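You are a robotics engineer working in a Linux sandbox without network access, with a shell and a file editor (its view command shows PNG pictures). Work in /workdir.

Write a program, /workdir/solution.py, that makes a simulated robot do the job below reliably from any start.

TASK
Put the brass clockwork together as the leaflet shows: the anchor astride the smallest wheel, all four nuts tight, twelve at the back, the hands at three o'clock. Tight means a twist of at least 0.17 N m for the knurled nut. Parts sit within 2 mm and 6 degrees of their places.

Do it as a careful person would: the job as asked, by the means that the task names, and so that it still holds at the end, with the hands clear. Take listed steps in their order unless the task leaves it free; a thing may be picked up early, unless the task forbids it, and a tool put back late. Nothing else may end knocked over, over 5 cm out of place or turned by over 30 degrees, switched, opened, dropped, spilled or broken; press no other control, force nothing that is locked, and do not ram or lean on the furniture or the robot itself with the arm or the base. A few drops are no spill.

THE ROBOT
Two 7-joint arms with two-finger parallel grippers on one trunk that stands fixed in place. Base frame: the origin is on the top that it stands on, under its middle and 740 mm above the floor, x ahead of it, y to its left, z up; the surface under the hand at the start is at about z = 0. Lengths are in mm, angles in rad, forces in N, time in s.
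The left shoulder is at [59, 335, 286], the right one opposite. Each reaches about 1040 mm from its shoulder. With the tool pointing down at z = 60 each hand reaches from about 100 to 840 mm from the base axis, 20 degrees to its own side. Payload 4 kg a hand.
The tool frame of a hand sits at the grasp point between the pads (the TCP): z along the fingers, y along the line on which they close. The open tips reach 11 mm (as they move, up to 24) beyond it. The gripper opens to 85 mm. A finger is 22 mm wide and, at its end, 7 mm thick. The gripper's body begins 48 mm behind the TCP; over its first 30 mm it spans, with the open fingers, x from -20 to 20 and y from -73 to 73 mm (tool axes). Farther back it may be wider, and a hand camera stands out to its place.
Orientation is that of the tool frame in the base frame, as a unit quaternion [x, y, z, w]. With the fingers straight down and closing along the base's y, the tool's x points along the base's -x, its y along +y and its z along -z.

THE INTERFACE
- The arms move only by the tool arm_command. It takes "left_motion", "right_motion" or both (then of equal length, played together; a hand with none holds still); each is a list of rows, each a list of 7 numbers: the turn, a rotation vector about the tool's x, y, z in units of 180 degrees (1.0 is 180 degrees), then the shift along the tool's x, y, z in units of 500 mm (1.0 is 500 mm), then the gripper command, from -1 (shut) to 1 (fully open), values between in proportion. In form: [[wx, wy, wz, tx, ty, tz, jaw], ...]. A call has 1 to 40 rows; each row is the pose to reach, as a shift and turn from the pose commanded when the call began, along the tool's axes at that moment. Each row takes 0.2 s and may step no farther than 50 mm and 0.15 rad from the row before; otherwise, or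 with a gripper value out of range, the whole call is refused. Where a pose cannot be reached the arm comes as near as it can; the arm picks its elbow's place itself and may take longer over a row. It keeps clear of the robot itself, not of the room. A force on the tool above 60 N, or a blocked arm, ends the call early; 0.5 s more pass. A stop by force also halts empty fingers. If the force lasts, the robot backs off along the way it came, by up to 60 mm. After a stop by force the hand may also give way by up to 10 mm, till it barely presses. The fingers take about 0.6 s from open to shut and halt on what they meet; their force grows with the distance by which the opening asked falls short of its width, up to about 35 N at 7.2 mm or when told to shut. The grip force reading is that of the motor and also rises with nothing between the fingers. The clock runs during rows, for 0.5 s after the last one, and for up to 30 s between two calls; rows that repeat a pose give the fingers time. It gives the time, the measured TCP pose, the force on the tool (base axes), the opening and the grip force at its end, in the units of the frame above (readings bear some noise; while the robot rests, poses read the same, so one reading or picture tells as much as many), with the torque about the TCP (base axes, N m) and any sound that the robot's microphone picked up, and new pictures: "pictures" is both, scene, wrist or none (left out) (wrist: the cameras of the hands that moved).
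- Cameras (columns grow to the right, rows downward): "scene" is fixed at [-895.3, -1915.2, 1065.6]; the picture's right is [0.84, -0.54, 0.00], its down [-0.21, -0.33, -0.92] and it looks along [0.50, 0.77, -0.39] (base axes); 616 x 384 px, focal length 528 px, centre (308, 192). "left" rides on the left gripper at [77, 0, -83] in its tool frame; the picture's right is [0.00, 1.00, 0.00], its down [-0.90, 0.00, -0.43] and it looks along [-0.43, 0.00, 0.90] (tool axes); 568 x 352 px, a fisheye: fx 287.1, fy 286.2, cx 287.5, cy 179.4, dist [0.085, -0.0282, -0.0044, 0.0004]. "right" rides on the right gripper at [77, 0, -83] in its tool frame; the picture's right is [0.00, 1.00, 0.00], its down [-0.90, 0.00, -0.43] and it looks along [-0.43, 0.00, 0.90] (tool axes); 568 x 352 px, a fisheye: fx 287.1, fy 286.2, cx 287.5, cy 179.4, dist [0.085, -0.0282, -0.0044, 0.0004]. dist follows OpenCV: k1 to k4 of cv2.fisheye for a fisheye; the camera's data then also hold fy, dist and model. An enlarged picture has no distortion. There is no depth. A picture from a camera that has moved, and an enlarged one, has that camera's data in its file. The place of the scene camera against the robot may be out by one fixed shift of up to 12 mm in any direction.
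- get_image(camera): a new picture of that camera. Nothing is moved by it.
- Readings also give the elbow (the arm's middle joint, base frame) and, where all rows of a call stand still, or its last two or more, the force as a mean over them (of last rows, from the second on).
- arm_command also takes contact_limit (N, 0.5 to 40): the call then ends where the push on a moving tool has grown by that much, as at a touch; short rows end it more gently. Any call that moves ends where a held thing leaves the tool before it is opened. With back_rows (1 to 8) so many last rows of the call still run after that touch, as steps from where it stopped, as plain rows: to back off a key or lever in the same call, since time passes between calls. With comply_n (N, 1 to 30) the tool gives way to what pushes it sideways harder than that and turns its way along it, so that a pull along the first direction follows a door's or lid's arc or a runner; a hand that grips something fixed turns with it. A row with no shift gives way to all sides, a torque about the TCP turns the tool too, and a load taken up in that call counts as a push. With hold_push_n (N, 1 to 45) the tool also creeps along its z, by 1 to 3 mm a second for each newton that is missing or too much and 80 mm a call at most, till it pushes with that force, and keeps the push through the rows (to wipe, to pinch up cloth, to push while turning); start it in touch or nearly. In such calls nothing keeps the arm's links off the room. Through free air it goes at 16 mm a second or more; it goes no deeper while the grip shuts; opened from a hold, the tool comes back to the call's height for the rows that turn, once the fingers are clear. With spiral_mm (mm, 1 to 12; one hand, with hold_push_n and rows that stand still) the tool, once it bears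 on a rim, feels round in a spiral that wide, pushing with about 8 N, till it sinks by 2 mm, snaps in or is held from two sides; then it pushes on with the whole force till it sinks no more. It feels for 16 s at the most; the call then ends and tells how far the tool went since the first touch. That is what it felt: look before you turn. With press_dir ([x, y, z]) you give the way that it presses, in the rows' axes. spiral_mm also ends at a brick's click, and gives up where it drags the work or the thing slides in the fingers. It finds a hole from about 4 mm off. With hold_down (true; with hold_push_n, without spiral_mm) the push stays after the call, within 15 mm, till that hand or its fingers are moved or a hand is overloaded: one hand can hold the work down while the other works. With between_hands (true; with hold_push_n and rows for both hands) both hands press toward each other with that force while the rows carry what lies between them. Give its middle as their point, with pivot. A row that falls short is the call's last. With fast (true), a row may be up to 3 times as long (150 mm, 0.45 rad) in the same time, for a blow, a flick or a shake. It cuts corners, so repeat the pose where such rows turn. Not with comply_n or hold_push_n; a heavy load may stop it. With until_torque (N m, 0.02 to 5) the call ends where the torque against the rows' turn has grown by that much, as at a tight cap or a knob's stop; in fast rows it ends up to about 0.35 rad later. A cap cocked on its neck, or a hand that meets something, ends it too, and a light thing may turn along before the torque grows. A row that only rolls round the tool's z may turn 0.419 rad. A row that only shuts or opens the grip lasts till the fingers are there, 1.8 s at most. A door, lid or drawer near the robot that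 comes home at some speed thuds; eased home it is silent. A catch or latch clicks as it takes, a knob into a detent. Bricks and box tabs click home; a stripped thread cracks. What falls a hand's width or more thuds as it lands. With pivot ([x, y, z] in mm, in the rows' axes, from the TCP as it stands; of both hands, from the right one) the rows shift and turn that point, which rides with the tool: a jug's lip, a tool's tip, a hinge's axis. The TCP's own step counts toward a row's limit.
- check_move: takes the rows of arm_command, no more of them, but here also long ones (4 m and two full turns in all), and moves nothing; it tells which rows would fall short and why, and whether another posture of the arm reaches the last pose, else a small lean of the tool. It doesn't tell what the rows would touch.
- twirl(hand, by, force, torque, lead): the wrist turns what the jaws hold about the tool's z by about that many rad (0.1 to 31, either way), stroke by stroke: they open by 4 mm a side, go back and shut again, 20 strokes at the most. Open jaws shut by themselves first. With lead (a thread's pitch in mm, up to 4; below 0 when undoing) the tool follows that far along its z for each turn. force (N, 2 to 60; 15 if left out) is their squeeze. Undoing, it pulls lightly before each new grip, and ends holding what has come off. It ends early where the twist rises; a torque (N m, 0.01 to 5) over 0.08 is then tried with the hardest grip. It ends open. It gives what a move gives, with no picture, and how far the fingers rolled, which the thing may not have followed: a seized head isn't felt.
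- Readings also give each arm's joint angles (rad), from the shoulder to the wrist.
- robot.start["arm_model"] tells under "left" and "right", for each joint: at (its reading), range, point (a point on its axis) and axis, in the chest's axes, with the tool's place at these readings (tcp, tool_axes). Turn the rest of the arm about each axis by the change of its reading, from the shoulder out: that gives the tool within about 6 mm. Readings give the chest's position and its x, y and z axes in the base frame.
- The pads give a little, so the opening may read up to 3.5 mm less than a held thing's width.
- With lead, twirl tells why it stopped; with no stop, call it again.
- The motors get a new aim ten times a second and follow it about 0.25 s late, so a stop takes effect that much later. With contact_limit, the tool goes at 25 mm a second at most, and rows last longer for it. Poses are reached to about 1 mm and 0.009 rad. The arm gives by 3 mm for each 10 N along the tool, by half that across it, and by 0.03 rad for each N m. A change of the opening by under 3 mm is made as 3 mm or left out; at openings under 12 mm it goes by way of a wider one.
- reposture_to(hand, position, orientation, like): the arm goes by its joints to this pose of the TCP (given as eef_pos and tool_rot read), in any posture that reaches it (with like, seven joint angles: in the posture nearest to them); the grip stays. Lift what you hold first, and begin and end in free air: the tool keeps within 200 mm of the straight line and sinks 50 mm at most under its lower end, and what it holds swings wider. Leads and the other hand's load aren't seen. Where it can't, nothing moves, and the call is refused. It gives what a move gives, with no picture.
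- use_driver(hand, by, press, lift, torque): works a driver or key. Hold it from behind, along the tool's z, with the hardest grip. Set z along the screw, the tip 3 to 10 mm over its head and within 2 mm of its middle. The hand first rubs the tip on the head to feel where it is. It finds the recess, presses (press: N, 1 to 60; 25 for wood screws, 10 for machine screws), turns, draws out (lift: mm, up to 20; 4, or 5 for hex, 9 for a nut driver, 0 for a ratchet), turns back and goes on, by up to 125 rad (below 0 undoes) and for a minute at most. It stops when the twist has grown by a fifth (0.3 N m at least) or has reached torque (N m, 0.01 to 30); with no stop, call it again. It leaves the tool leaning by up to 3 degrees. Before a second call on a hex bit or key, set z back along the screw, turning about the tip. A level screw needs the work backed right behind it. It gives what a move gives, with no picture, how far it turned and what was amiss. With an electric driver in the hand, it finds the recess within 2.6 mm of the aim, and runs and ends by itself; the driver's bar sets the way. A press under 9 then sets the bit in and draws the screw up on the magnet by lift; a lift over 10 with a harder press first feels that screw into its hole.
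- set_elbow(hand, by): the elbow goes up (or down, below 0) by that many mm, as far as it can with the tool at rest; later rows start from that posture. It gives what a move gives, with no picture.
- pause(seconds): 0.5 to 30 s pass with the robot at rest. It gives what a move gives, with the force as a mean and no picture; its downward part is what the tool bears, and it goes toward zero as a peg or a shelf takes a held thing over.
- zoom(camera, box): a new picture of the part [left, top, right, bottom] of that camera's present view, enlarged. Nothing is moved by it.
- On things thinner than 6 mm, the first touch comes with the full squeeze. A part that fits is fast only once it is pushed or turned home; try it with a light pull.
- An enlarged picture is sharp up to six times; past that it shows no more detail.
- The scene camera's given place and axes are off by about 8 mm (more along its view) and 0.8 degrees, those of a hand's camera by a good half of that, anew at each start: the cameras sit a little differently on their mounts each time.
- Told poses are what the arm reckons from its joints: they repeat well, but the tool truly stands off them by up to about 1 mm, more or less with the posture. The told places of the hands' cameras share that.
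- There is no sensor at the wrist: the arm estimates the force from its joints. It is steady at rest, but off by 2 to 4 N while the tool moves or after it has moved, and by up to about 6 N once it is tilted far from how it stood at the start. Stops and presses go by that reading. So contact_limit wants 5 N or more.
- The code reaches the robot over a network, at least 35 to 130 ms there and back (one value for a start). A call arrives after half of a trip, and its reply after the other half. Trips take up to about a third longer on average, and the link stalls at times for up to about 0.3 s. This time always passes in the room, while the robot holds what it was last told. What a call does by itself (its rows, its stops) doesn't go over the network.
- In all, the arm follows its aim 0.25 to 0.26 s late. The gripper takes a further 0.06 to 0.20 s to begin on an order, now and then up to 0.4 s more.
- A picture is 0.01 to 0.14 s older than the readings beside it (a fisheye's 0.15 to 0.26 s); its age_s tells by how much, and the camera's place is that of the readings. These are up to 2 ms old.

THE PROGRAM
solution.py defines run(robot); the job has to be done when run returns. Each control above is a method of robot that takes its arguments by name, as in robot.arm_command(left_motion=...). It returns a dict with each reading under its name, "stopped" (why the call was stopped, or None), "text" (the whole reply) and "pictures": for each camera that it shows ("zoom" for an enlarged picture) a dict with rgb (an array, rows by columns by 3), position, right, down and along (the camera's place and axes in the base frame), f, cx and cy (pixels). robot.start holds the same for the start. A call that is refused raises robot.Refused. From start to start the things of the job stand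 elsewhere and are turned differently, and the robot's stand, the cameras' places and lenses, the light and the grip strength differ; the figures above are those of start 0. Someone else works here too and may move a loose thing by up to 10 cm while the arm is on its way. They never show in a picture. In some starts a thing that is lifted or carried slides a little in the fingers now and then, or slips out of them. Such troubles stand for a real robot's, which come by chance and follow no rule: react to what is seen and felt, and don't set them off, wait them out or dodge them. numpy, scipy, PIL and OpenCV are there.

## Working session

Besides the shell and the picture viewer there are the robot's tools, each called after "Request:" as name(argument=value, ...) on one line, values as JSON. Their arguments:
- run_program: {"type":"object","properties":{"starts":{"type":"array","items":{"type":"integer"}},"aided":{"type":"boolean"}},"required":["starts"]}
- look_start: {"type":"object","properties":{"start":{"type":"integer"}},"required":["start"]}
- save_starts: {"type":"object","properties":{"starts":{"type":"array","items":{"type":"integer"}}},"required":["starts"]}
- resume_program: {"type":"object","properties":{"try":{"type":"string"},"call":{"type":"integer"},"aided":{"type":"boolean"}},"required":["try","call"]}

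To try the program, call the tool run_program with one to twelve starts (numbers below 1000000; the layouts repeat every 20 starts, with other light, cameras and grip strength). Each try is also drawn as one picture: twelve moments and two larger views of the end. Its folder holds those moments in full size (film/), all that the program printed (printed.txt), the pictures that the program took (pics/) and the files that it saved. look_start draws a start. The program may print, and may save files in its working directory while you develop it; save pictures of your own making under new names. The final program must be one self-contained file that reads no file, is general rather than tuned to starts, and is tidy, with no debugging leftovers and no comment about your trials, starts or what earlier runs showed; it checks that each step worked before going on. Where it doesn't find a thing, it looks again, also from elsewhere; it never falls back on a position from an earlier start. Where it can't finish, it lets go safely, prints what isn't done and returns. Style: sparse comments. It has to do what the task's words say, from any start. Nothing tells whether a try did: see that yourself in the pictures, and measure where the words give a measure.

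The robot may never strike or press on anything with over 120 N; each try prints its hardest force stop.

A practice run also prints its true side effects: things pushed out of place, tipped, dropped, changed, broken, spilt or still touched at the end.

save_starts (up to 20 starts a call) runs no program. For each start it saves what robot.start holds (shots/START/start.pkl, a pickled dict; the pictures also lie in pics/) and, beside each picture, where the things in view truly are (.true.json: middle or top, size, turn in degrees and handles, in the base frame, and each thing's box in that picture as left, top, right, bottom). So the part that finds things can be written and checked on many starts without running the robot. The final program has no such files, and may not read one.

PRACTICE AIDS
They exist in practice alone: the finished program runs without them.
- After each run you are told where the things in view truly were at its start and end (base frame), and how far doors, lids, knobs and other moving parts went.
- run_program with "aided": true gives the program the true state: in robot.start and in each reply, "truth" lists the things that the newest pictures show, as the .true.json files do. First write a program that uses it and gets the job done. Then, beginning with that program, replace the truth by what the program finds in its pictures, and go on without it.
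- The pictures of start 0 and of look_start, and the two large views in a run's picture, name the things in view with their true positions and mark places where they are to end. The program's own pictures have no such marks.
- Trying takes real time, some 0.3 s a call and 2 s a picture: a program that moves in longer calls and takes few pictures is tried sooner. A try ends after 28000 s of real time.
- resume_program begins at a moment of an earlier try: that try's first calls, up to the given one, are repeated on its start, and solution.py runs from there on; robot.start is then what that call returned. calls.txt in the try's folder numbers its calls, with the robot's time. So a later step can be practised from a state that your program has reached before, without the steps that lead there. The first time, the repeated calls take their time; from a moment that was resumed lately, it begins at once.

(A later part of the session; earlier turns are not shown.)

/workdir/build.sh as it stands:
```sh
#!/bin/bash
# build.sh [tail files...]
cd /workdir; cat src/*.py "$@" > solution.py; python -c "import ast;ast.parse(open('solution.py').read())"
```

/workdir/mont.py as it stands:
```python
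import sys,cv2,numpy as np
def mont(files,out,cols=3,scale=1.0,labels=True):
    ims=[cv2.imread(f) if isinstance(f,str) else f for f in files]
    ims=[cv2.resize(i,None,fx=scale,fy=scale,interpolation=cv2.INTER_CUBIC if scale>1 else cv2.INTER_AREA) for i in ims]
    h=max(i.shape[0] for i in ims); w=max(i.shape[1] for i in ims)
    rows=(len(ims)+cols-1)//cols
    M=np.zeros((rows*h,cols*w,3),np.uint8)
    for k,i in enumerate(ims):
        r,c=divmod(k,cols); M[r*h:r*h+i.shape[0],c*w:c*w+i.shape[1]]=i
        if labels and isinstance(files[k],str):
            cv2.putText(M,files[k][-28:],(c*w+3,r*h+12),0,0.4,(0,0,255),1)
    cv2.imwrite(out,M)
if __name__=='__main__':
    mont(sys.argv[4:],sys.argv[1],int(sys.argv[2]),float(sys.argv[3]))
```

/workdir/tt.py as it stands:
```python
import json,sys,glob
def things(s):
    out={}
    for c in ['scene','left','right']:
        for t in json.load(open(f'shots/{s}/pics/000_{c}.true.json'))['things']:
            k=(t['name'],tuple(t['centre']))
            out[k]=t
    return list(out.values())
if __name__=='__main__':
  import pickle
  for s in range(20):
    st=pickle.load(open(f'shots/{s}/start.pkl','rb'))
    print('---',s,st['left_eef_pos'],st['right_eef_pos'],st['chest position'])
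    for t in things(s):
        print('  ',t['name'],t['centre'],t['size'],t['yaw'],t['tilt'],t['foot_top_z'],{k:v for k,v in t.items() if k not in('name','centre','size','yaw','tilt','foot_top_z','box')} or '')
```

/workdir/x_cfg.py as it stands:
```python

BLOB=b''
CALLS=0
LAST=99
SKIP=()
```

```bash
cd /workdir; cat src/i_job.py; cat devtail.py x_main.py mk.py
```

```text
# ---------------------------------------------------------------- the job

THREAD, PITCH, TIGHT = 6.4, 1.0, 0.3
TIME_LIMIT = 7000
AIM_ERROR, NO_TWIRL = np.zeros(3), False  # dev


class Job(Planner):
    def __init__(self, robot):
        super().__init__(robot)
        self.steps = leaflet_steps()

    # Looking at parts

    def look_at(self, arm, thing):
        return arm.look(thing.middle, 1.15 * thing.kind.shape.radius + 8)

    def refine(self, arm, thing, views, T, spread, reach):
        """A fit of the part from the pose T, searching its edges within reach mm."""
        pixels = reach * views[-1].f / norm(views[-1].eye - thing.middle)
        found = fit(views, thing.kind.shape, T, spread, self.backdrop(arm, thing),
                    np.r_[np.geomspace(max(3, pixels), 2.5, 5 if pixels > 6 else 3), 2.5])
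        if not thing.kind.period:
            found.T = nudged(T, np.r_[gap(T, found.T)[:3], swing(T[:3, 2], found.T[:3, 2])])
        return found

    def fit_resting(self, arm, thing, views, T, reach):
        """Fits a part in the views, level if it may be, and then sideways in the last one alone."""
        found = self.refine(arm, thing, views, T, (4, 4, 4, 0.08, 0.08, 0.1), reach)
        if abs(found.T[2, 2]) > 0.988:
            level = self.refine(arm, thing, views, levelled(found.T), (4, 4, 2, 1e-4, 1e-4, 0.1), 1)
            found = level if level.share > found.share - 0.05 else found
        return self.refine(arm, thing, views[-1:], found.T, (0.5, 0.5, 0.05, 1e-4, 1e-4, 0.005), 1) if views[1:] else found

    def examine(self, arm, thing, views, reach=3.0):
        """Refines the pose of a resting part; tells whether it is there."""
        kind = thing.kind
        found = self.fit_resting(arm, thing, views, thing.T, reach)
        if found.share < 0.7 and kind.under and not kind.reversible:
            T = flipped(kind, found.T, views[-1].eye, self.ground(thing.middle))
            over = self.fit_resting(arm, thing, views, T, reach)
            print(f'flip test {found.share:.2f} {over.share:.2f}')  # dev
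            found = over if over.share > found.share + 0.1 else found
        presence = views[-1].presence(kind.shape, found.T, self.backdrop(arm, thing))
        print(f'{kind.name}: share {found.share:.2f} presence {presence or -1:.2f} tilt {tilt_of(found.T):.3f} moved', gap(thing.T, found.T) * (1, 1, 1, 1e3, 1e3, 1e3))  # dev
        if found.share < 0.45 or (presence is not None and presence < 0.25):
            return False
        thing.T, thing.score = found.T, max(thing.score, found.share + 0.1)
        if kind is DIAL:
            self.find_twelve(thing, views)
        return True

    def find_twelve(self, dial, views):
        """Turns the dial's frame so that its y points to the red mark."""
        patch = np.dstack([*np.mgrid[-3:4, 49:58], np.full((7, 9), 3)]).reshape(-1, 3)
        red = np.zeros(4)
        for view, k in itertools.product(views, range(4)):
            uv = view.project(carry(dial.T @ yawed(SQUARE[k]), patch))
            red[k] += (view.sample(view.paints[..., RED], uv[None]) * view.shows(uv)).mean()
        if red.max() > max(0.12, 3 * np.sort(red)[2]):
            dial.T, dial.oriented = dial.T @ yawed(SQUARE[red.argmax()]), True

    def locate(self, kind):
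        """A loose part of this kind, looked for until it is found."""
        for again, scale in enumerate((0.8, 0.62, 1)):
            loose = [thing for thing in self.all_of(kind) if not thing.seated]
            if any(thing.score >= SURE for thing in loose) or (loose and (again or self.shake < 1.5)):
                return min(loose, key=lambda thing: norm(thing.middle - self.one(BLOCK).middle) + 1000 * (thing.score < SURE)
                           + 300 * self.shake * self.random.random())
            self.survey([kind], scale)
        raise Setback(f'the {kind.name} is nowhere in sight')

    def lose(self, thing, why):
        if thing in self.things:
            self.things.remove(thing)
        self.search_near(thing.middle * (1, 1, 0), [thing.kind])
        raise Setback(f'the {thing.kind.name} {why}')

    def take_stock(self, arm, thing):
        """Looks at a part with all that lies round it, then at the part alone; gives that view."""
        self.discover(arm, arm.look(thing.middle, 130))
        if thing in self.things:
            view = self.look_at(arm, thing)
            if self.examine(arm, thing, [view], 5):
                return view
        self.lose(thing, 'is not where it was')

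    def gauge(self, arm):
        """Measures how the part sits in the fingers, also after it has slid or swung there; tells whether it could."""
        thing = arm.load
        views = [self.look_at(arm, thing)]
        best = self.refine(arm, thing, views, thing.T, (1, 1, 0.3, 5e-4, 5e-4, 0.03), 1.5)
        plain, about = best.share, pose((0, 0, fingertip(arm.opening) - 6))
        for pitch, slide in itertools.product((0, 0.1, -0.1, 0.25, -0.25, 0.45, -0.45, 0.7, -0.7, 1, -1), (0, 3, 7)):
            T = arm.tool @ about @ pose((0, 0, slide), (0, pitch, 0)) @ inv(about) @ arm.load_in_tool
            found = self.refine(arm, thing, views, T, (2, 2, 2, 0.05, 0.05, 0.05), 3)
            if found.share > max(best.share + 0.2 * abs(pitch), plain + 0.05):
                best = found
            if best.share > (0.62 if abs(pitch) < 0.3 else 0.5):
                break
        print(f'{thing.kind.name} in hand: share {plain:.2f} {best.share:.2f} moved', gap(arm.load_in_tool, inv(arm.tool) @ best.T) * (1, 1, 1, 1e3, 1e3, 1e3))  # dev
        if best.share > 0.35:
            thing.T, arm.load_in_tool = best.T, inv(arm.tool) @ best.T
        return best.share > 0.35

    def sight_seat(self, arm, step):
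        """Measures the host and then the guide itself; gives the shift of the guide on the host."""
        host = self.one(step.host)
        top = carry(host.T, step.seat + step.clear * UP)
        view = arm.look(top, 150 if step.kind is PLATE else 60)
        found = fit_about(5, [view], *host.body, (3, 3, 0.5, 1e-4, 1e-4, 0.02), self.backdrop(arm, host), (14, 8, 5, 3, 2, 2))
        print(f'{host.kind.name}: share {found.share:.2f} moved', gap(host.T, found.T) * (1, 1, 1, 1e3, 1e3, 1e3))  # dev
        if found.share < 0.45:
            self.track_block()
            raise Setback('the block was not where it had been')
        self.shift_work(found.T @ inv(host.T))
        if step.kind is PLATE:
            return np.eye(4)
        found = fit([arm.look(top - 10 * UP, 25)], step.guide, host.T, (0.4, 0.4, 0.2, 1e-4, 1e-4, 0.002),
                    self.backdrop(arm), (5, 3, 2))
        print(f'guide: share {found.share:.2f} moved', gap(host.T, found.T) * (1, 1, 1, 1e3, 1e3, 1e3))  # dev
        return found.T @ inv(host.T) if found.share > 0.5 else np.eye(4)

    # Taking and putting down

    def stand_off(self, arm, T, offsets):
        """Goes to the first free one of these offsets from T, given along the tool's axes."""
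        for offset in offsets:
            P = T @ pose(offset)
            if arm.reaches(P) and self.room(arm, P) > 4 and lowest(arm.hand(P)) > 15:
                return self.travel(arm, P)
        raise Setback('there is no room to look')

    def approach(self, thing, step):
        """Brings a hand before a part, measuring it from two places; gives the plan that holds in the end."""
        far = [(x, y, -z) for z in (90, 140, 60) for x, y in ((-55, 35), (-55, -35), (0, 55), (0, -55), (40, 0), (0, 0))]
        near = [(0, 0, -z) for z in (32, 45, 60, 80)]
        plan, views = self.plan(thing, step), []
        for _ in range(6):
            arm, grip, last = plan
            T = thing.T @ grip.at
            arm.set_fingers(grip.width + SLACK)
            self.stand_off(arm, T, near if views else far)
            if not views:
                views = [self.take_stock(arm, thing)]
            else:
                views = [views[0], self.look_at(arm, thing)]
                if not self.examine(arm, thing, views):
                    self.lose(thing, 'is not where it was')
            good = norm(gap(T, thing.T @ grip.at)[3:]) < 0.2 and np.isfinite(self.taking(arm, thing, grip))
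            if good and last:
                good = thing.oriented and np.isfinite(self.best_goal(arm, thing, grip.held, grip.width, self.seats(step))[0])
            if good and views[1:]:
                return plan
            if not good:
                plan = self.plan(thing, step)
                views = views if plan[0] is arm else []
        raise Setback(f'the {thing.kind.name} gives no steady grip')

    def close_on(self, arm, thing, grip, back):
        """Comes from this far back along the fingers and shuts them; tells whether they hold the thing."""
        T = thing.T @ grip.at
        before = T @ pose((0, 0, -back))
        arm.move(before)
        if not arm.send(straight(before, T, 4) + [T] * 2, contact_limit=8) or norm(gap(arm.tool, T)[:3]) < 2.5:
            arm.settle(T, 0.9)
            arm.set_fingers(0)
            print('gripped', arm.opening, arm.reading('finger_force'), arm.reading('wrist_force'), gap(arm.tool, T))  # dev
            if grip.width - 6 < arm.opening < grip.width + 2:
                miss = (gap(arm.tool, T)[:3] @ T[:3, :3]) * (1, 0, 1)
                arm.load, arm.load_in_tool, arm.load_width = thing, pose(miss) @ inv(grip.held), grip.width
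                return True
            arm.set_fingers(grip.width + SLACK)
        print('missed', gap(arm.tool, T))  # dev
        arm.move(before)
        return False

    def fetch(self, step):
        """Ends with a part for this step held upright and gives the arm."""
        for _ in range(5):
            thing = self.locate(step.kind)
            if thing.score < SURE or self.shake > 0.5:
                self.take_stock(self.visit(thing.middle, 240), thing)
            arm, grip, last = self.approach(thing, step)
            print(f'grip: {arm.side} last {last} lean {tilt_of(grip.held @ pose(turn=FLIP)):.2f} tool {tilt_of(thing.T @ grip.at @ pose(turn=FLIP)):.2f}')  # dev
            if not self.close_on(arm, thing, grip, max(20, thing.kind.hold[2] - thing.kind.hold[1] + 5)):
                self.withdraw(arm)
                self.lose(thing, 'is not where the fingers went')
            self.withdraw(arm, 30)
            if last:
                return arm
            self.set_aside(arm, step)
        raise Setback(f'the {step.kind.name} does not come to hand')

    def lower(self, arm, goal, marks, force=6):
        """Goes down onto a goal by the heights above it; gives the height at which it touched or ended."""
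        stop = arm.send([shifted(goal, z * UP) for z in marks], contact_limit=force)
        print('lowered', bool(stop), gap(goal, arm.tool), arm.reading('wrist_force'))  # dev
        return arm.tool[2, 3] - goal[2, 3]

    def feel(self, arm, goal):
        """Feels round for the hole from where the part bears; gives the height that is left."""
        arm.send([arm.tool] * 3, hold_push_n=8, spiral_mm=3, press_dir=(-arm.tool[2, :3]).tolist())
        print('felt', gap(goal, arm.tool), arm.reading('wrist_force'), [l for l in arm.readings['text'].split('\n') if not l.startswith(('left', 'right', 'chest', 'time', 'head'))])  # dev
        return arm.tool[2, 3] - goal[2, 3]

    def let_go(self, arm, thing):
        arm.load = None
        arm.set_fingers(arm.load_width + 9)
        back = arm.tool @ pose((0, 0, -15 if arm.tool[2, 2] < -0.9 else -35))
        arm.follow([arm.tool, back, shifted(back, (thing.kind.hold[2] - thing.kind.hold[1] + 7) * UP)])

    def set_aside(self, arm, step):
        """Puts the held part on a free spot, upright if the grip allows."""
        thing = arm.load
        for _ in range(3):
            held = inv(arm.load_in_tool)
            goal = self.best_rest(arm, thing, held, arm.load_width, *self.free_places(thing, step))[1]
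            if goal is None:
                break
            self.travel(arm, shifted(goal @ held, 55 * UP))
            margin = 8 if self.gauge(arm) else 25
            if norm(gap(held, inv(arm.load_in_tool))[3:]) > 0.15:
                continue
            T = goal @ inv(arm.load_in_tool)
            T = shifted(T, max(0, 1 - lowest(arm.hand(T)[:1])) * UP)
            arm.move(shifted(T, margin * UP))
            self.lower(arm, T, np.r_[np.arange(margin - 1, 4, -2), np.arange(4, -4, -0.8)])
            self.let_go(arm, thing)
            if tilt_of(goal) > 0.1 or margin > 8:
                self.things.remove(thing)
                self.search_near(thing.middle * (1, 1, 0), [thing.kind])
            return
        raise Setback(f'there is no spot for the {thing.kind.name}')

    # The steps

    def insert(self, arm, step):
        """Brings the held part down onto its seat, or a nut onto its thread."""
        thing, seats = arm.load, self.seats(step)
        back = 0 if thing.kind is PLATE else thing.kind.radius + 12
        rise = max(step.clear, STUD_TOP + 4 - seats[0, 2, 3]) + 10
        for _ in range(2):
            held = inv(arm.load_in_tool)
            turning = np.array([0.15 * norm(gap(arm.tool, seat @ held)[3:]) for seat in seats])
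            seat = self.best_goal(arm, thing, held, arm.load_width, seats, turning)[1] if held[2, 2] < -0.9 else None
            if seat is None:
                break
            self.stand_off(arm, seat @ held, [(-back, 0, -rise), (0, back, -rise), (0, -back, -rise),
                                              (-back, 0, -rise - 20), (0, 0, -rise - 30)])
            if not self.gauge(arm):
                raise Setback(f'the {thing.kind.name} does not sit in the fingers as it should')
            if norm(gap(held, inv(arm.load_in_tool))[3:]) < 0.08:
                on_host = inv(self.one(step.host).T) @ seat
                seat = self.sight_seat(arm, step) @ self.one(step.host).T @ on_host
                return self.slide_home(arm, step, seat, rise)
        self.set_aside(arm, step)
        raise Setback(f'the {thing.kind.name} needs another grip')

    def slide_home(self, arm, step, seat, rise):
        T = seat @ inv(arm.load_in_tool)
        T = shifted(T, AIM_ERROR)  # dev
        arm.follow([arm.tool, shifted(T, rise * UP), shifted(T, (step.clear + 3) * UP)])
        arm.settle(shifted(T, (step.clear + 3) * UP), 0.5)
        marks = np.r_[np.arange(step.clear + 2, step.entry + 2, -4), np.arange(step.entry + 2, step.entry - 4, -1),
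                      np.arange(step.entry - 4, 3, -4), np.arange(3, -4, -0.8)]
        home = THREAD + 2 if step.kind is NUT else 3.5
        with contextlib.suppress(Slip):
            height = self.lower(arm, T, marks)
            if height > max(home, step.entry - 5):
                height = self.feel(arm, T)
            if home < height < step.entry - 3:
                T = pose(np.r_[arm.tool[:2, 3], T[2, 3]], T[:3, :3])
                height = self.lower(arm, T, marks[marks < height], 12)
            if height > home + 0.7:
                raise Setback(f'the {step.kind.name} does not go home')
< truncated lines 279-291 >
...  print('confirm', miss)  # dev
            if (there and norm(miss[:2]) < 3 and abs(miss[2]) < 4 and tilt_of(thing.T) < 0.1
                    and (len(step.turns) > 4 or abs(miss[5]) < 0.075)):
                thing.T = pose(np.r_[thing.T[:2, 3], seat[2, 3]], levelled(thing.T)[:3, :3])
                return True
        if not there:
            self.lose(thing, 'is not on its seat')
        return False

    def assemble(self, step):
        arm = next((arm for arm in self.arms if arm.load), None) or self.fetch(step)
        thing = arm.load
        self.insert(arm, step)
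        self.let_go(arm, thing)
        if not self.sits_right(arm, thing, step):
            raise Setback(f'the {thing.kind.name} sits amiss')
        if thing.kind is PLATE:
            thing.T = squared(thing.T, self.one(BLOCK).T)
        thing.seated, step.part = True, thing

    def review(self, step):
        """Makes sure that a part still sits right, and seats it anew if not."""
        if step.part:
            thing, arm = step.part, self.visit(step.part.middle, 190)
            thing.seated, step.part = False, None
            if self.sits_right(arm, thing, step):
                thing.seated, step.part = True, thing
                return
        self.assemble(step)

    def tighten(self, step):
        """Runs a nut that sits on its thread down and twists it tight."""
        nut, grip = step.part, grips(NUT, True)[0]
        seats = self.seats(step)
        offers = [(*self.best_goal(arm, nut, grip.held, grip.width, seats,
                                   np.array([norm(gap(arm.tool, seat @ grip.held) * GRAIN) / 600 for seat in seats])), arm)
                  for arm in self.arms]
        _, seat, arm = min(offers, key=lambda offer: offer[0])
        if seat is None:
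            raise Setback('the nut is out of reach')
        arm.set_fingers(grip.width + 9)
        self.stand_off(arm, seat @ grip.held, [(0, 0, -z) for z in (38, 50, 65)])
        self.make_way(arm, [seat @ yawed(turn) @ grip.held for turn in ROUND[::2]])
        if not self.examine(arm, nut, [self.look_at(arm, nut)]):
            self.track_block()
            raise Setback('the nut is not where it was')
        full = 2 * PI * THREAD / PITCH
        for _ in range(6):
            left = max(0, full - step.screwed)
            nut.T = pose(np.r_[nut.T[:2, 3], seat[2, 3] + left * PITCH / 2 / PI], seat[:3, :3])
            T = pose(carry(nut.T, grip.held[:3, 3]) + 2 * UP, pointing_down(heading(arm.tool[:3, 0])))
            arm.move(T)
            reply = arm.call('twirl', hand=arm.side, by=float(min(16, left + 6)), force=15, lead=PITCH,
                             torque=TIGHT if step.screwed < full + 6 else 0.75 * TIGHT)
            print('twirl', reply['fingers rolled'], reply['stopped'], gap(T, arm.tool), arm.reading('joint angles'), [l for l in arm.readings['text'].split('\n') if not l.startswith(('left', 'right', 'chest', 'time', 'head'))])  # dev
            arm.width = arm.opening
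            step.screwed += reply['fingers rolled']
            if 'torque asked for' in (reply['stopped'] or '') and step.screwed > 0.7 * full:
                nut.T = pose(np.r_[nut.T[:2, 3], seat[2, 3]], seat[:3, :3])
                return self.withdraw(arm, 30)
        raise Setback('the nut does not get tight')

    def sight_block(self, arm):
        """Measures the bare block; tells whether it stands level."""
        block = self.one(BLOCK)
        found = self.fit_block(arm, arm.look(block.middle, 135))
        print(f'block: share {found.share:.2f} moved', gap(block.T, found.T) * (1, 1, 1, 1e3, 1e3, 1e3))  # dev
        if found.share < 0.55:
            self.track_block()
            raise Setback('the block was not where it had been')
        block.T = yawed(heading(found.T[:3, 0]), np.r_[found.T[:2, 3], np.clip(found.T[2, 3], -3, 3)])
        return tilt_of(found.T) < 0.02

    def face_leaflet(self):
        """Turns the bare block until its twelve o'clock side is at the back, where the leaflet stands."""
        block = self.one(BLOCK)
        for tries in range(4):
            turn = wrap(heading(self.wall[0][1][:3, 0]) - heading(block.T[:3, 1])) if self.wall else 0
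            if abs(turn) < 0.25 and not (tries or self.shake):
                return
            arm = self.visit(block.middle, 320)
            level = self.sight_block(arm)
            self.discover(arm, arm.look(block.middle, 230))
            turn = wrap(heading(self.wall[0][1][:3, 0]) - heading(block.T[:3, 1]))
            if abs(turn) < 0.25 and level:
                return
            self.turn_block(block, *self.plan_turn(block, turn))
        raise Setback('the block does not come round')

    def turn_block(self, block, arm, grip, way, lift):
        print(f'turn: {arm.side} pins {grip.family} lift {lift}', gap(way[0], way[3])[:2], gap(way[0], way[-1]))  # dev
        arm.set_fingers(grip.width + SLACK)
        self.stand_off(arm, way[0] @ grip.at, [(0, 0, -z) for z in (75, 95)])
        self.make_way(arm, list(way @ grip.at))
        self.sight_block(arm)
        if norm(gap(way[0], block.T) * GRAIN) > 12 or not self.close_on(arm, block, grip, 45):
            raise Setback('the block is not where it was')
        line = pose(gap(way[0] @ grip.at, arm.tool)[:3] + lift * UP) @ way @ grip.at
        try:
            arm.move(line[0])
            arm.follow([arm.tool, *line[1:]])
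        finally:
            arm.load = None
            if not arm.empty:
                self.lower(arm, arm.tool, -np.arange(1, lift + 12, 1.5), 11)
            block.T = yawed(heading(block.T[:3, 0]), np.r_[block.T[:2, 3], way[0, 2, 3]])
            arm.set_fingers(grip.width + SLACK)
            self.withdraw(arm, 60)

    # Keeping on

    def prepare(self):
        if self.one(BLOCK):
            self.track_block()
        else:
            self.get_bearings()
        for arm in self.arms:
            if not arm.calibrated:
                self.calibrate(arm)
        self.survey(KINDS)

    def recover(self, step, attempt):
        """Gets back to a state from which the step can be begun again."""
        for arm in self.arms:
            thing = arm.load
            if thing and arm.empty:
                arm.load = None
                self.things.remove(thing)
                self.withdraw(arm)
                self.search_near(thing.middle * (1, 1, 0), [thing.kind])
            else:
                self.withdraw(arm)
                if thing and attempt % 3 == 0:
                    self.set_aside(arm, step)

    def persist(self, action, *step, attempts=15):
        """Tries an action until it works, with more variety from try to try."""
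        for attempt in range(attempts):
            if self.readings['time'] > TIME_LIMIT:
                raise Setback('time is up')
            self.shake = min(attempt, 5) / 2
            try:
                if attempt:
                    self.recover(next(iter(step), None), attempt)
                return action(*step)
            except (Setback, np.linalg.LinAlgError) as setback:
                print(f'Setback: {setback}')
        raise Setback('too many setbacks')

    def get_ready(self):
        self.persist(self.prepare, attempts=8)
        with contextlib.suppress(Setback):
            self.persist(self.face_leaflet, attempts=6)

    def do(self, step):
        if step.kind is PLATE:
            self.persist(self.review, next(earlier for earlier in self.steps if earlier.kind is ANCHOR))
        self.persist(self.assemble, step)
        if step.kind is NUT and not NO_TWIRL:
            self.persist(self.tighten, step, attempts=4)
        step.done = True

    def stand_down(self):
        """Puts down what is still held and takes both hands clear of the work."""
        step = next((step for step in self.steps if not step.done), None)
        for arm in self.arms:
            with contextlib.suppress(Setback):
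                self.withdraw(arm)
                if arm.load:
                    self.set_aside(arm, step)
            with contextlib.suppress(Setback):
                if arm.load and not arm.empty:
                    self.lower(arm, arm.tool, -np.arange(2, lowest(arm.hand()) + 4, 2))
                    self.let_go(arm, arm.load)
            arm.load = None
            with contextlib.suppress(Setback):
                self.withdraw(arm, 60)
                if lowest(arm.hand()) < 200:
                    self.travel(arm, next(self.perches(arm), arm.tool))


def run(robot):
    job = Job(robot)
    try:
        job.get_ready()
        for step in job.steps:
            job.do(step)
    except Setback as setback:
        print(f'Giving up: {setback}')
    job.stand_down()
    undone = [step.kind.name for step in job.steps if not step.done]
    print('Not done: ' + ', '.join(undone) if undone else 'The clockwork is together.')


# ---- dev hooks
import pickle as _pk, time as _time, traceback as _tb
np.set_printoptions(precision=2, suppress=True, linewidth=200)
_B = [None]; _N = [0]
def _log(*a):
    t = _B[0].arms[0].readings['time'] if _B[0] else 0
    with open('log.txt', 'a') as f:
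        f.write(f'{t:6.1f} {_time.time() - _T0:5.0f} ' + ' '.join(str(x) for x in a) + '\n')
_T0 = _time.time()
_say = print
print = _log
_init = Bench.__init__
def _i(self, robot):
    _init(self, robot); _B[0] = self
Bench.__init__ = _i
_zoom = Arm.zoom
def _z(self, box):
    picture = self.robot.zoom(camera=self.side, box=[float(x) for x in box])['pictures']['zoom']
    b = _B[0]; _N[0] += 1
    import sys
    who = [f.name for f in _tb.extract_stack()[:-1] if f.name not in ('look', 'look_wide', 'look_at', '<listcomp>')][-1]
    d = dict(picture={**picture, 'rgb': cv2.imencode('.png', picture['rgb'])[1]}, side=self.side, who=who, readings={k: v for k, v in self.readings.items() if k not in ('pictures', 'truth')},
             arms=[(a.mount, a.gains, a.width, b.things.index(a.load) if a.load in b.things else None, a.load_in_tool) for a in b.arms],
             things=[(t.kind.name, t.T, t.seated) for t in b.things], scores=[t.score for t in b.things], outline=b.outline, wall=b.wall[1][1] if b.wall else None)
    _pk.dump(d, open(f'v{_N[0]:03d}.pkl', 'wb'))
    _log(f'   [v{_N[0]:03d} {who} {self.side}]')
    return View(picture, told_camera(picture) @ self.mount, self.gains, self.hand()[:1])
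Arm.zoom = _z
def show(b):
    for t in b.things:
        print(f'  {t.kind.name:13s}', t.middle.round(1), 'yaw %.0f tilt %.0f' % (np.degrees(heading(t.T[:3, 0])), np.degrees(tilt_of(t.T))), 'score %.2f' % getattr(t, 'score', 0))
def checkpoint(b, name):
    _pk.dump(dict(arms=[(a.mount, a.gains, a.width, b.things.index(a.load) if a.load in b.things else None, a.load_in_tool, a.camera_in_tool) for a in b.arms],
                  things=[(t.kind.name, t.T, t.seated, t.oriented) for t in b.things], outline=b.outline, wall=b.wall[1][1], arm_model=b.arms[0].robot.start['arm_model'],
                  pictures={a.side: {**a.lens, 'rgb': np.zeros(a.lens['rgb'].shape[:2] + (0,))} for a in b.arms},
                  steps=[b.things.index(s.part) if s.part in b.things else None for s in b.steps], scores=[t.score for t in b.things],
                  widths=[a.load_width for a in b.arms], state=[(s.screwed, s.done) for s in b.steps]), open(f'ck_{name}.pkl', 'wb'))
    print(f'== checkpoint {name} after call {_C[0]}')
_C = [0]
class _Count:
    def __init__(s, r): s._r = r; s.start = r.start; s.Refused = r.Refused
    def __getattr__(s, n):
        f = getattr(s._r, n)
        def g(**k):
            _C[0] += 1
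            return f(**k)
        return g
def restore(robot, blob):
    d = _pk.loads(blob); robot.start = dict(robot.start); robot.start['arm_model'] = d['arm_model']; robot.start['pictures'] = d['pictures']
    b = Job(robot); K = {k.name: k for k in [*PARTS, BLOCK, TRAY, REST]}
    for name, T, seated, oriented in d['things']:
        t = Thing(K[name], T); t.seated, t.oriented = seated, oriented; b.things.append(t)
    for a, (m, g, w, l, H, c) in zip(b.arms, d['arms']):
        a.mount, a.gains, a.width, a.load, a.load_in_tool, a.camera_in_tool = m, g, w, (None if l is None else b.things[l]), H, c
    b.outline = d['outline']; b.wall = [(LEAFLET, d['wall'] @ LEAFLET_LEAN), (WALL, d['wall'])]
    for s, k in zip(b.steps, d['steps']): s.part = None if k is None else b.things[k]
    for t, x in zip(b.things, d.get('scores', ())): t.score = x
    for a, x in zip(b.arms, d.get('widths', ())): a.load_width = x
    for s, x in zip(b.steps, d.get('state', ())): s.screwed, s.done = x
    return b
_send = Arm.send
def _s(self, poses, **options):
    start = self.tool
    stop = _send(self, poses, **options)
    if stop and not options:
        _log('   !!', self.side, stop, '| from', self.polar(start), 'to', self.polar(poses[-1]), 'got', self.polar(self.tool), 'joints', self.reading('joint angles'), 'elbow', self.reading('elbow'),
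             'model elbow', self.joints(self.tool)[0].round(), self.readings['text'][:200].replace('\n', ' '))
    return stop
Arm.send = _s
_call = Arm.call
def _c(self, name, **a):
    try:
        return _call(self, name, **a)
    except Refusal as e:
        _log('   !!', self.side, e, self.polar(self.tool), a.get('position')); raise
Arm.call = _c
_move = Arm.move
def _m(self, goal):
    g0 = gap(self.tool, goal)
    _move(self, goal)
    if VERBOSE: _log('      move', g0 * [1, 1, 1, 1e3, 1e3, 1e3], '->', gap(self.tool, goal) * [1, 1, 1, 1e3, 1e3, 1e3])
Arm.move = _m
VERBOSE = False

def run(robot):
    robot = _Count(robot)
    try:
        if BLOB:
            b = restore(robot, BLOB); _C[0] = CALLS
        else:
            b = Job(robot)
            b.persist(b.prepare, attempts=8)
            show(b)
            checkpoint(b, 'S')
        try:
            if not any(s.done for s in b.steps):
                with contextlib.suppress(Setback):
                    b.persist(b.face_leaflet, attempts=6)
            for n, step in enumerate(b.steps[:LAST]):
                if not step.done and n not in SKIP:
                    checkpoint(b, n)
                    b.do(step)
            checkpoint(b, LAST)
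            _say('ALL DONE')
        except Setback as e:
            print('Giving up', e); _say('GAVE UP', step.kind.name, e)
        b.stand_down()
    except Exception:
        print(_tb.format_exc()); _say(_tb.format_exc()[-100:])
"""mk.py [last step] [run dir] [checkpoint]"""
import sys,subprocess,re,os
last=int(sys.argv[1]) if len(sys.argv)>1 else 99; blob=b''; calls=0
if len(sys.argv)>3:
    blob=open(f'{sys.argv[2]}/ck_{sys.argv[3]}.pkl','rb').read()
    calls=int(re.findall(rf'checkpoint {sys.argv[3]} after call (\d+)',open(sys.argv[2]+'/log.txt').read())[-1]); print('resume at call',calls)
open('x_cfg.py','w').write(f'\nBLOB={blob!r}\nCALLS={calls}\nLAST={last}\nSKIP=()\n'+os.environ.get('X','')+'\n')
subprocess.run(['./build.sh','devtail.py','x_cfg.py','x_main.py'])
```

```bash
cd /workdir; sed -n 276,294p src/i_job.py; cat z13.py; cat dev.py; cat lg sb; grep '!!' runs/024_start87/log.txt | cut -c1-600 | head -8
```

```text
                height = self.lower(arm, T, marks[marks < height], 12)
            if height > home + 0.7:
                raise Setback(f'the {step.kind.name} does not go home')

    def sits_right(self, arm, thing, step):
        """Looks at a part on its seat, from a second place if need be; tells whether it sits as it should."""
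        seat = min(self.seats(step), key=lambda seat: norm(gap(seat, thing.T)[3:]))
        if step.kind is NUT:
            seat = shifted(seat, max(0, THREAD - step.screwed * PITCH / 2 / PI) * UP)
        expected = pose(seat[:3, 3], levelled(thing.T)[:3, :3])
        for again in (False, True):
            thing.T = expected
            arm = self.visit(thing.middle, 190) if again else arm
            there = self.examine(arm, thing, [self.look_at(arm, thing)])
            miss = gap(seat, thing.T)
            print('confirm', miss)  # dev
            if (there and norm(miss[:2]) < 3 and abs(miss[2]) < 4 and tilt_of(thing.T) < 0.1
                    and (len(step.turns) > 4 or abs(miss[5]) < 0.075)):
                thing.T = pose(np.r_[thing.T[:2, 3], seat[2, 3]], levelled(thing.T)[:3, :3])
from dev import *
def small(v,arm,k):
    p=dict(v.picture); p['rgb']=cv2.resize(p['rgb'],None,fx=k,fy=k,interpolation=cv2.INTER_AREA); p['f']*=k; p['cx']*=k; p['cy']*=k
    return View(p,v.camera,arm.gains,v.hiding)
pairs=[]
for R in sorted(glob.glob('runs/024*')):
    L=open(R+'/log.txt').read().split('checkpoint 10 ')
    if len(L)<2: continue
    import re
    m=re.search(r'\[v(\d+) take_stock \w+\]\n[^\n]*nut: share[^\n]*\n[^\n]*\[v(\d+) approach',L[1])
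    if m: pairs.append((R,int(m[1]),int(m[2])))
for radius in (12.3,12.45,12.6):
  NUT.shape=Shape([disc(radius,0,11.9,SHINY,bore=3.35,rim=0.5)]); out=[]
  for R,a,c in pairs:
    b0,arm0,v0=replay(f'{R}/v{a:03d}.pkl'); b,arm,v=replay(f'{R}/v{c:03d}.pkl'); v0,v=small(v0,arm0,0.55),small(v,arm,0.5)
    q=v.onto(v.centre,6); t=min(b.all_of(NUT),key=lambda t:norm(t.middle-q)); t0=min(b0.all_of(NUT),key=lambda x:norm(x.middle-t.middle))
    f0=b0.fit_resting(arm0,t0,[v0],t0.T,5); t.T=f0.T; f=b.fit_resting(arm,t,[v0,v],f0.T,3)
    out.append((f0.T[2,3],f0.share,f.T[2,3],f.share,tilt_of(f.T)))
  print(radius); print(np.array(out).T)
import glob,pickle,os,sys,time
for _f in sorted(glob.glob('/workdir/src/*.py')):
    exec(compile(open(_f).read(),_f,'exec'),globals())
np.set_printoptions(precision=2,suppress=True,linewidth=200)
from mont import mont
import tt
def loadr(f): return pickle.load(open(f,'rb'))
told=told_camera
def pic(f): return list(loadr(f)['pictures'].values())[0]
KINDS_={k.name:k for k in [*PARTS,BLOCK,TRAY,REST]}
class Fake:
    Refused=KeyError
    def __init__(s,n): s.start=loadr(f'/workdir/shots/{n%20}/start.pkl')
def replay(f):
    """bench, arm, view as they were when a picture was taken"""
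    d=loadr(f); n=int(os.path.dirname(f).split('start')[-1].split('_')[0])
    b=globals().get('Job',Bench)(Fake(n)); b.arms[0].readings.update(d['readings']); b.outline=d['outline']
    for name,T,seated in d['things']:
        t=Thing(KINDS_[name],T); t.seated=seated; b.things.append(t)
    for t,x in zip(b.things,d.get('scores',())): t.score=x
    if d.get('wall') is not None: b.wall=[(LEAFLET,d['wall']@LEAFLET_LEAN),(WALL,d['wall'])]
    for a,(m,g,w,l,H) in zip(b.arms,d['arms']):
        a.mount,a.gains,a.width,a.load,a.load_in_tool=m,g,w,(None if l is None else b.things[l]),H
    arm=b.arms[d['side']=='right']; p=dict(d['picture']); p['rgb']=cv2.imdecode(p['rgb'],1)
    v=View(p,told(p)@arm.mount,arm.gains,arm.hand()[:1]); v.picture=p; v.who=d['who']
    return b,arm,v
def bgrv(view,g=0.85): return (view.rgb[:,:,::-1]**g*255).astype(np.uint8)
PAL=np.array([[0,90,0],[0,200,255],[0,70,150],[150,200,230],[255,255,255],[90,0,90],[255,80,0],[0,0,255],[0,0,0]])
def paintim(P): 
    P=P[...,:8]; return (PAL[P.argmax(2)]*P.max(2)[...,None]).astype(np.uint8)
def overlay(view,scene,scale=2,spacing=5,crop=None,others=()):
    im=cv2.resize(bgrv(view),None,fx=scale,fy=scale,interpolation=cv2.INTER_CUBIC)
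    for n,(shape,T) in enumerate(scene):
        local,normal,trust,p0,p1=view.edge_points(shape,T,scene[:n]+scene[n+1:]+list(others),spacing)
        if not len(local): continue
        uv=view.project(carry(T,local)); off,st=view.find_edges(uv,normal,p0,p1,2)
        for q,o,s in zip(uv,off,st):
            good=(s>0.15 and abs(o)<1.2)
            cv2.circle(im,tuple(np.rint(((q+0.5)*scale-0.5)*16).astype(int)),12,(255,255,0) if good else (255,0,255),-1,cv2.LINE_AA,4)
    if crop is not None:
        u=(view.project(np.array(crop[0],float))*scale).astype(int); r=crop[1]
        im=cv2.getRectSubPix(im,(2*r,2*r),(float(u[0]),float(u[1])))
    return im
def show(b):
    for t in b.things:
        print(f'  {t.kind.name:13s}', t.middle.round(1), 'yaw %.0f tilt %.0f' % (np.degrees(heading(t.T[:3, 0])), np.degrees(tilt_of(t.T))), 'score %.2f' % getattr(t, 'score', 0))
#!/bin/bash
# lg run [from-checkpoint]: short log
d=$(ls -d /workdir/runs/$1*|head -1); sed -n "/${2:-.}/,\$p" $d/log.txt | grep -v -E ' move |\[v[0-9]' | cut -c1-${W:-170}
#!/bin/bash
# sb run: setbacks per start
for d in /workdir/runs/$1*; do echo "## $(basename $d) $(tail -1 $d/log.txt | cut -c1-13)"; awk '/== checkpoint/{c=$5} /Setback: |!!|Error|given up/{$1="";$2=""; print "  ["c"]" substr($0,2,'${W:-70}')}' $d/log.txt | uniq -c | sed 's/^ *1  / /;s/^ */ /' | head -${N:-12}; done
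 425.2   535    !! right the arm fell short | from [  1.47 592.48  95.6   -2.28   0.34   0.14] to [  1.47 592.48 166.48  -2.28   0.34   0.14] got [  1.47 592.28 114.3   -2.28   0.33   0.14] joints [1.307, 0.986, 0.009, 0.96, -0.318, 1.407, -2.033] elbow [156.1, 7.2, 518.1] model elbow [151.   9. 519.] time: 425.2 left_eef_pos: [73.4, 520.1, 319.8] left_tool_rot: [0.731, 0.682, -0.002, 0.002] left_wrist_force: [-1.3, -1.3, -1.2] left_moment: [0.17, -0.19, -0.04] left_grip_width: 20.7 left_finger_for
 428.8   538    !! right the arm fell short | from [  1.47 592.28 114.    -2.28   0.34   0.14] to [  1.47 592.28 161.32  -2.28   0.33   0.14] got [  1.47 592.28 114.    -2.28   0.34   0.14] joints [1.307, 0.988, 0.009, 0.958, -0.319, 1.408, -2.033] elbow [155.9, 8.2, 518.0] model elbow [152.   9. 518.] time: 428.8 left_eef_pos: [128.9, 506.4, 319.9] left_tool_rot: [0.826, 0.563, 0.002, -0.003] left_wrist_force: [-1.0, -0.7, -0.9] left_moment: [0.07, -0.19, -0.07] left_grip_width: 20.7 left_finger_fo
 432.1   541    !! right the arm fell short | from [  1.47 592.28 114.    -2.28   0.34   0.14] to [  1.47 592.28 157.89  -2.28   0.34   0.14] got [  1.47 592.28 114.    -2.28   0.34   0.14] joints [1.307, 0.988, 0.009, 0.958, -0.319, 1.408, -2.033] elbow [155.9, 8.2, 518.0] model elbow [152.   9. 518.] time: 432.1 left_eef_pos: [128.9, 506.5, 319.9] left_tool_rot: [0.826, 0.563, -0.001, -0.002] left_wrist_force: [-1.4, -0.9, -0.8] left_moment: [0.13, -0.23, -0.08] left_grip_width: 20.7 left_finger_f
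 562.5   668    !! right the arm fell short | from [  1.47 593.51  95.5   -2.28   0.34   0.15] to [  1.46 593.63 166.48  -2.28   0.34   0.15] got [  1.46 593.75 111.9   -2.28   0.34   0.15] joints [1.307, 0.998, 0.01, 0.941, -0.321, 1.419, -2.03] elbow [157.9, 10.0, 514.1] model elbow [153.  12. 513.] time: 562.5 left_eef_pos: [129.0, 507.2, 318.4] left_tool_rot: [0.825, 0.565, 0.003, 0.002] left_wrist_force: [-0.7, 0.1, -0.5] left_moment: [0.03, -0.14, -0.06] left_grip_width: 20.7 left_finger_forc
 566.2   672    !! right the arm fell short | from [  1.46 593.75 111.8   -2.28   0.34   0.15] to [  1.46 593.75 154.98  -2.28   0.34   0.15] got [  1.46 593.67 112.6   -2.28   0.34   0.15] joints [1.307, 0.998, 0.01, 0.939, -0.321, 1.422, -2.032] elbow [158.2, 10.0, 514.0] model elbow [153.  12. 514.] time: 566.2 left_eef_pos: [73.4, 518.7, 320.9] left_tool_rot: [0.732, 0.681, -0.002, -0.001] left_wrist_force: [-1.3, -0.7, -1.0] left_moment: [0.14, -0.3, -0.09] left_grip_width: 20.7 left_finger_for
 566.2   674    !! left reposture_to was refused: it found no way there; nothing moved [  1.5  189.18 320.9   -0.     0.     0.  ] [456.16109515664556, 601.028387229617, 320.0]
 759.5   848    !! right the arm fell short | from [  1.47 592.09  95.7   -2.28   0.35   0.14] to [  1.47 592.2  168.92  -2.28   0.35   0.14] got [  1.47 592.61 111.2   -2.28   0.35   0.14] joints [1.3, 0.995, 0.003, 0.956, -0.328, 1.408, -2.019] elbow [159.0, 9.1, 515.1] model elbow [154.  10. 515.] time: 759.5 left_eef_pos: [128.7, 507.1, 320.3] left_tool_rot: [0.825, 0.565, 0.001, 0.0] left_wrist_force: [-0.8, -2.1, 0.7] left_moment: [0.4, -0.18, -0.11] left_grip_width: 20.7 left_finger_force: 
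 763.5   858    !! right the arm fell short | from [  1.47 592.5  111.    -2.28   0.35   0.14] to [  1.47 592.61 170.97  -2.28   0.35   0.14] got [  1.47 592.5  111.    -2.28   0.35   0.14] joints [1.3, 0.995, 0.002, 0.956, -0.328, 1.408, -2.019] elbow [159.0, 9.1, 515.1] model elbow [154.  10. 515.] time: 763.5 left_eef_pos: [128.7, 507.1, 320.3] left_tool_rot: [0.825, 0.565, 0.001, 0.0] left_wrist_force: [-0.9, -2.2, 0.7] left_moment: [0.4, -0.18, -0.09] left_grip_width: 20.7 left_finger_force: 
```

```bash
cd /workdir; for s in 75 63 96 92 64 78; do echo "## $s"; grep -E '!!' runs/024_start$s/log.txt | cut -c1-330 | head -6; done; cat mock.py | head -80; ls runs/024_start87 | head -20; grep -n -B12 -A6 -m1 '!!' runs/024_start87/log.txt | cut -c1-200
```

```text
## 75
 240.1   360    !! right reposture_to was refused: it found no way there; nothing moved [  1.38 490.78 169.     0.     0.     0.  ] [150.51704666488874, 280.54122709698015, 121.76163515860111]
 243.9   363    !! right the arm fell short | from [  1.38 490.78 169.     0.     0.     0.  ] to [  1.42 617.21 121.76  -2.26   0.11   0.2 ] got [  1.41 603.71 133.    -1.89   0.09   0.17] joints [1.499, 1.0, 0.368, 0.846, -0.372, 1.522, -1.686] elbow [90.9, 24.1, 511.0] model elbow [130.  16. 516.] time: 243.9 left_eef_pos: [2
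 249.2   369    !! right reposture_to was refused: it found no way there; nothing moved [  1.41 603.99 133.1   -1.89   0.09   0.17] [150.51704666488874, 280.54122709698015, 121.76163515860111]
 250.2   370    !! right the arm fell short | from [  1.41 603.99 133.1   -1.89   0.09   0.17] to [  1.42 617.21 121.76  -2.26   0.11   0.2 ] got [  1.41 603.99 133.    -1.89   0.09   0.17] joints [1.499, 1.0, 0.368, 0.846, -0.372, 1.52, -1.684] elbow [90.9, 24.1, 511.0] model elbow [130.  15. 516.] time: 250.2 left_eef_pos: [74
## 63
1343.5  1912    !! left the arm fell short | from [ -1.41 638.18 114.1    1.6   -0.14   0.  ] to [ -1.42 694.32  56.52   1.61  -0.15  -0.01] got [ -1.42 668.95  82.     1.6   -0.15  -0.  ] joints [1.346, 1.079, -0.005, 0.805, -0.155, 1.271, -1.48] elbow [147.9, -30.0, 484.9] model elbow [141. -32. 485.] time: 1343.5 left_eef_pos
1478.5  2023    !! left the arm fell short | from [ -1.42 636.88 113.3    1.73  -0.17  -0.03] to [ -1.42 693.71  56.94   1.73  -0.15  -0.02] got [ -1.42 655.38  95.2    1.73  -0.16  -0.02] joints [1.351, 1.005, 0.016, 0.923, -0.185, 1.206, -1.585] elbow [143.0, -15.8, 511.0] model elbow [139. -17. 511.] time: 1478.5 left_eef_pos
1581.8  2111    !! left the arm fell short | from [ -1.43 695.81  56.8    1.21  -0.14   0.05] to [ -1.43 649.89 167.57   1.57  -0.26  -0.24] got [ -1.43 662.66 137.9    1.47  -0.23  -0.16] joints [1.3, 0.887, -0.023, 1.066, -0.265, 1.07, -1.243] elbow [152.1, 16.9, 552.1] model elbow [144.  14. 552.] time: 1581.8 left_eef_pos: [
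1631.6  2151    !! left the arm fell short | from [ -1.43 694.66  56.7    1.17  -0.14   0.06] to [ -1.33 522.88 369.22   1.13   0.     0.  ] got [ -1.42 673.35  97.6    1.17  -0.12   0.05] joints [1.365, 1.129, 0.014, 0.635, -0.131, 1.431, -1.087] elbow [142.9, -40.9, 465.1] model elbow [138. -43. 466.] time: 1631.6 left_eef_pos
1670.9  2183    !! left the arm fell short | from [ -1.41 638.36 112.8    1.61  -0.15   0.  ] to [ -1.43 694.23  57.09   1.62  -0.15  -0.01] got [ -1.42 667.41  83.6    1.61  -0.14  -0.01] joints [1.354, 1.068, 0.005, 0.822, -0.155, 1.26, -1.497] elbow [145.1, -28.8, 489.0] model elbow [139. -30. 489.] time: 1670.9 left_eef_pos:
1673.2  2184    !! left the arm fell short | from [ -1.42 667.18  92.9    1.61  -0.14  -0.01] to [ -1.42 667.18 156.9    1.61  -0.14  -0.01] got [ -1.42 666.74 130.6    1.62  -0.14  -0.01] joints [1.354, 1.023, 0.009, 0.766, -0.154, 1.358, -1.515] elbow [142.0, -20.0, 505.0] model elbow [137. -21. 505.] time: 1673.2 left_eef_pos
## 96
## 92
## 64
## 78
"""kinematic mock with perfect vision: mock.py ck.pkl [slip rate] [seed]"""
from dev import *
import dev, sys, time, traceback
LOG=[]
def quiet(*a): LOG.append(' '.join(map(str,a)))
dev.print=quiet
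def put(arm,T):
    R=arm.readings; s=arm.side
    R[s+'_eef_pos']=T[:3,3].copy(); R[s+'_tool_rot']=Rotation.from_matrix(T[:3,:3]).as_quat()
    R[s+'_joint angles']=arm.posture(T); R[s+'_elbow']=arm.joints(T)[0]
def call(self,name,**a):
    R=self.readings; s=self.side; reply={'stopped':None,'fingers rolled':16}
    if name=='arm_command':
        rows=a[s+'_motion']; start=self.tool
        P=[start@pose(np.array(r[3:6])*500,np.array(r[:3])*PI) for r in rows]
        for T in P:
            sp=norm(self.joints(T)[1]-self.shoulder)
            if not 235<sp<731: quiet('!! out of reach',s,round(sp),self.polar(T)); break
        put(self,P[-1]); w=(rows[-1][6]+1)*42.5
        R[s+'_grip_width']=w if w>1 else getattr(self,'mock_width',0)
        R['time']+=0.2*len(rows)+0.5
    elif name=='reposture_to':
        j=np.array(R[s+'_joint angles']); put(self,pose(a['position'],Rotation.from_quat(a['orientation']).as_matrix()))
        R['time']+=1+3*np.abs(j-R[s+'_joint angles']).max()
    elif name=='twirl': reply['stopped']='torque asked for'
    if self.load:
        self.load.T=self.tool@self.load_in_tool
        if self.empty: raise Slip('slip')
    return reply
Arm.call=call
Arm.look=lambda *a:None
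def stance_list(kind):
    if kind in WHEELS:
        lv=kind.flip[2,3]/2-1.5; R=kind.radius
        lean=np.arctan2(lv,R-6) if kind is not WHEELS[0] else 0
        return [0,lean,lean,PI-np.arctan2(47-lv,R-6),PI]
    return {ANCHOR:[0,1.5,1.5,1.15,1.9],PILLAR:[0,PI/2,PI/2],NUT:[0,0,PI/2],HOUR:[0,0,PI],MINUTE:[0,0,PI]}.get(kind,[0])
class Mock(Job):
    rate=0; limbo=None
    def land(self,thing,tilt,spread):
        k=thing.kind; c=thing.middle*(1,1,0)
        for n in range(400):
            T=yawed(self.rnd.uniform(0,7))@pose(turn=(0,tilt,0))@yawed(self.rnd.uniform(0,7) if k is not ANCHOR else self.rnd.choice([PI/2,-PI/2]))
            p=c+self.rnd.normal(0,spread+n/4,3)*(1,1,0)
            T=shifted(T,p-carry(T,k.shape.middle)*(1,1,0)+(min(8,self.ground(p))+0.3-lowest([(k.shape,T)]))*UP)
            if self.on_table(p)>40 and clearance([(k.shape,T)],self.bodies(thing)+self.fixed(),1)>0.1: break
        t=Thing(k,T); t.oriented=True; self.limbo.append(t); quiet('landed',k.name,t.middle.round(),'tilt %.2f'%tilt)
    def discover(self,arm,view,kinds=None):
        self.things+=self.limbo; self.limbo=[]
    def examine(self,arm,thing,views,reach=3): thing.oriented=True; thing.score=1; return True
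    def gauge(self,arm): return True
    def sight_seat(self,arm,step): return np.eye(4)
    def sight_block(self,arm): return True
    def lower(self,arm,goal,marks,force=6):
        h=6.4 if arm.load and arm.load.kind is NUT and goal[2,3]>60 else 0
        arm.move(shifted(goal,h*UP)); return h
    def close_on(self,arm,thing,grip,back):
        arm.mock_width=grip.width-1
        ok=super().close_on(arm,thing,grip,back)
        if ok and thing.kind is not BLOCK and self.rnd.random()<self.rate:
            self.withdraw(arm,30); self.land(thing,self.rnd.choice(stance_list(thing.kind)),30); arm.readings[arm.side+'_grip_width']=0; raise Slip('slip')
        return ok
    def let_go(self,arm,thing):
        super().let_go(arm,thing)
        if tilt_of(thing.T)>0.1:
            quiet('tipped at %.2f'%tilt_of(thing.T))
            k=thing.kind; self.land(thing,stance_list(k)[1] if k in WHEELS+[ANCHOR,PILLAR] else 0 if tilt_of(thing.T)<1.15 else PI/2,8)
def load(ck):
    n=int(os.path.dirname(ck).split('start')[-1].split('_')[0]); d=loadr(ck)
    b=Mock(Fake(n)); b.limbo=[]
    for name,T,seated,oriented in d['things']:
        t=Thing(KINDS_[name],T); t.seated,t.oriented=seated,True; b.things.append(t)
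    for k in b.wanted([k for k in KINDS if k in PARTS]):
        t=[t for t in tt.things(n%20) if t['name']==k.name][0]; T=yawed(np.radians(t['yaw']))
        if t['tilt']>80: T=yawed(-2.77+PI/2+PI)@pose(turn=(0,PI/2,0))@yawed(-2.62)
        b.things.append(Thing(k,shifted(T,t['centre']-carry(T,k.shape.middle))))
    for t in b.things:
        if t.kind is TRAY and n==76: t.T=yawed(0.07,(300,-15,0))
        if t.kind is TRAY and n==77: t.T=yawed(2.15,(836,87,0))
    b.outline=d['outline']; b.wall=[(LEAFLET,d['wall']@LEAFLET_LEAN),(WALL,d['wall'])]
calls.txt
ck_0.pkl
ck_1.pkl
ck_2.pkl
ck_S.pkl
film
film.png
log.txt
pics
printed.txt
solution.py
v001.pkl
v002.pkl
v003.pkl
v004.pkl
v005.pkl
v006.pkl
v007.pkl
v008.pkl
v009.pkl
129- 385.8   498 confirm [-0.74  0.27 -0.29 -0.   -0.   -0.01]
130- 385.8   498 == checkpoint 2 after call 168
131- 385.8   504 plan third wheel: direct inf relay 9.2
132- 407.4   518    [v054 take_stock right]
133- 407.4   521    [v055 take_stock right]
134- 407.4   521 flip test 0.61 0.39
135- 407.4   521 third wheel: share 0.61 presence 0.80 tilt 0.926 moved [ -2.03  -1.34  -1.01 -76.59  35.42 -22.05]
136- 414.6   526    [v056 approach right]
137- 414.6   527 flip test 0.51 0.38
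138- 414.6   527 third wheel: share 0.51 presence 0.77 tilt 0.927 moved [-0.43 -0.69  0.65 -9.97 16.31 11.25]
139- 414.6   527 grip: right last False lean 1.05 tool 0.39
140- 417.5   529 missed [-11.08  -2.85 -30.73  -0.01   0.02   0.01]
141: 425.2   535    !! right the arm fell short | from [  1.47 592.48  95.6   -2.28   0.34   0.14] to [  1.47 592.48 166.48  -2.28   0.34   0.14] got [  1.47 592.28 114.3   -2.28   0.33   0.14] joints
142- 425.2   535 Viewpoint given up: the arm fell short
143- 428.8   538    !! right the arm fell short | from [  1.47 592.28 114.    -2.28   0.34   0.14] to [  1.47 592.28 161.32  -2.28   0.33   0.14] got [  1.47 592.28 114.    -2.28   0.34   0.14] joints
144- 428.8   538 Viewpoint given up: the arm fell short
145- 432.1   541    !! right the arm fell short | from [  1.47 592.28 114.    -2.28   0.34   0.14] to [  1.47 592.28 157.89  -2.28   0.34   0.14] got [  1.47 592.28 114.    -2.28   0.34   0.14] joints
146- 432.1   541 Viewpoint given up: the arm fell short
147- 447.5   552    [v057 search_near left]
```

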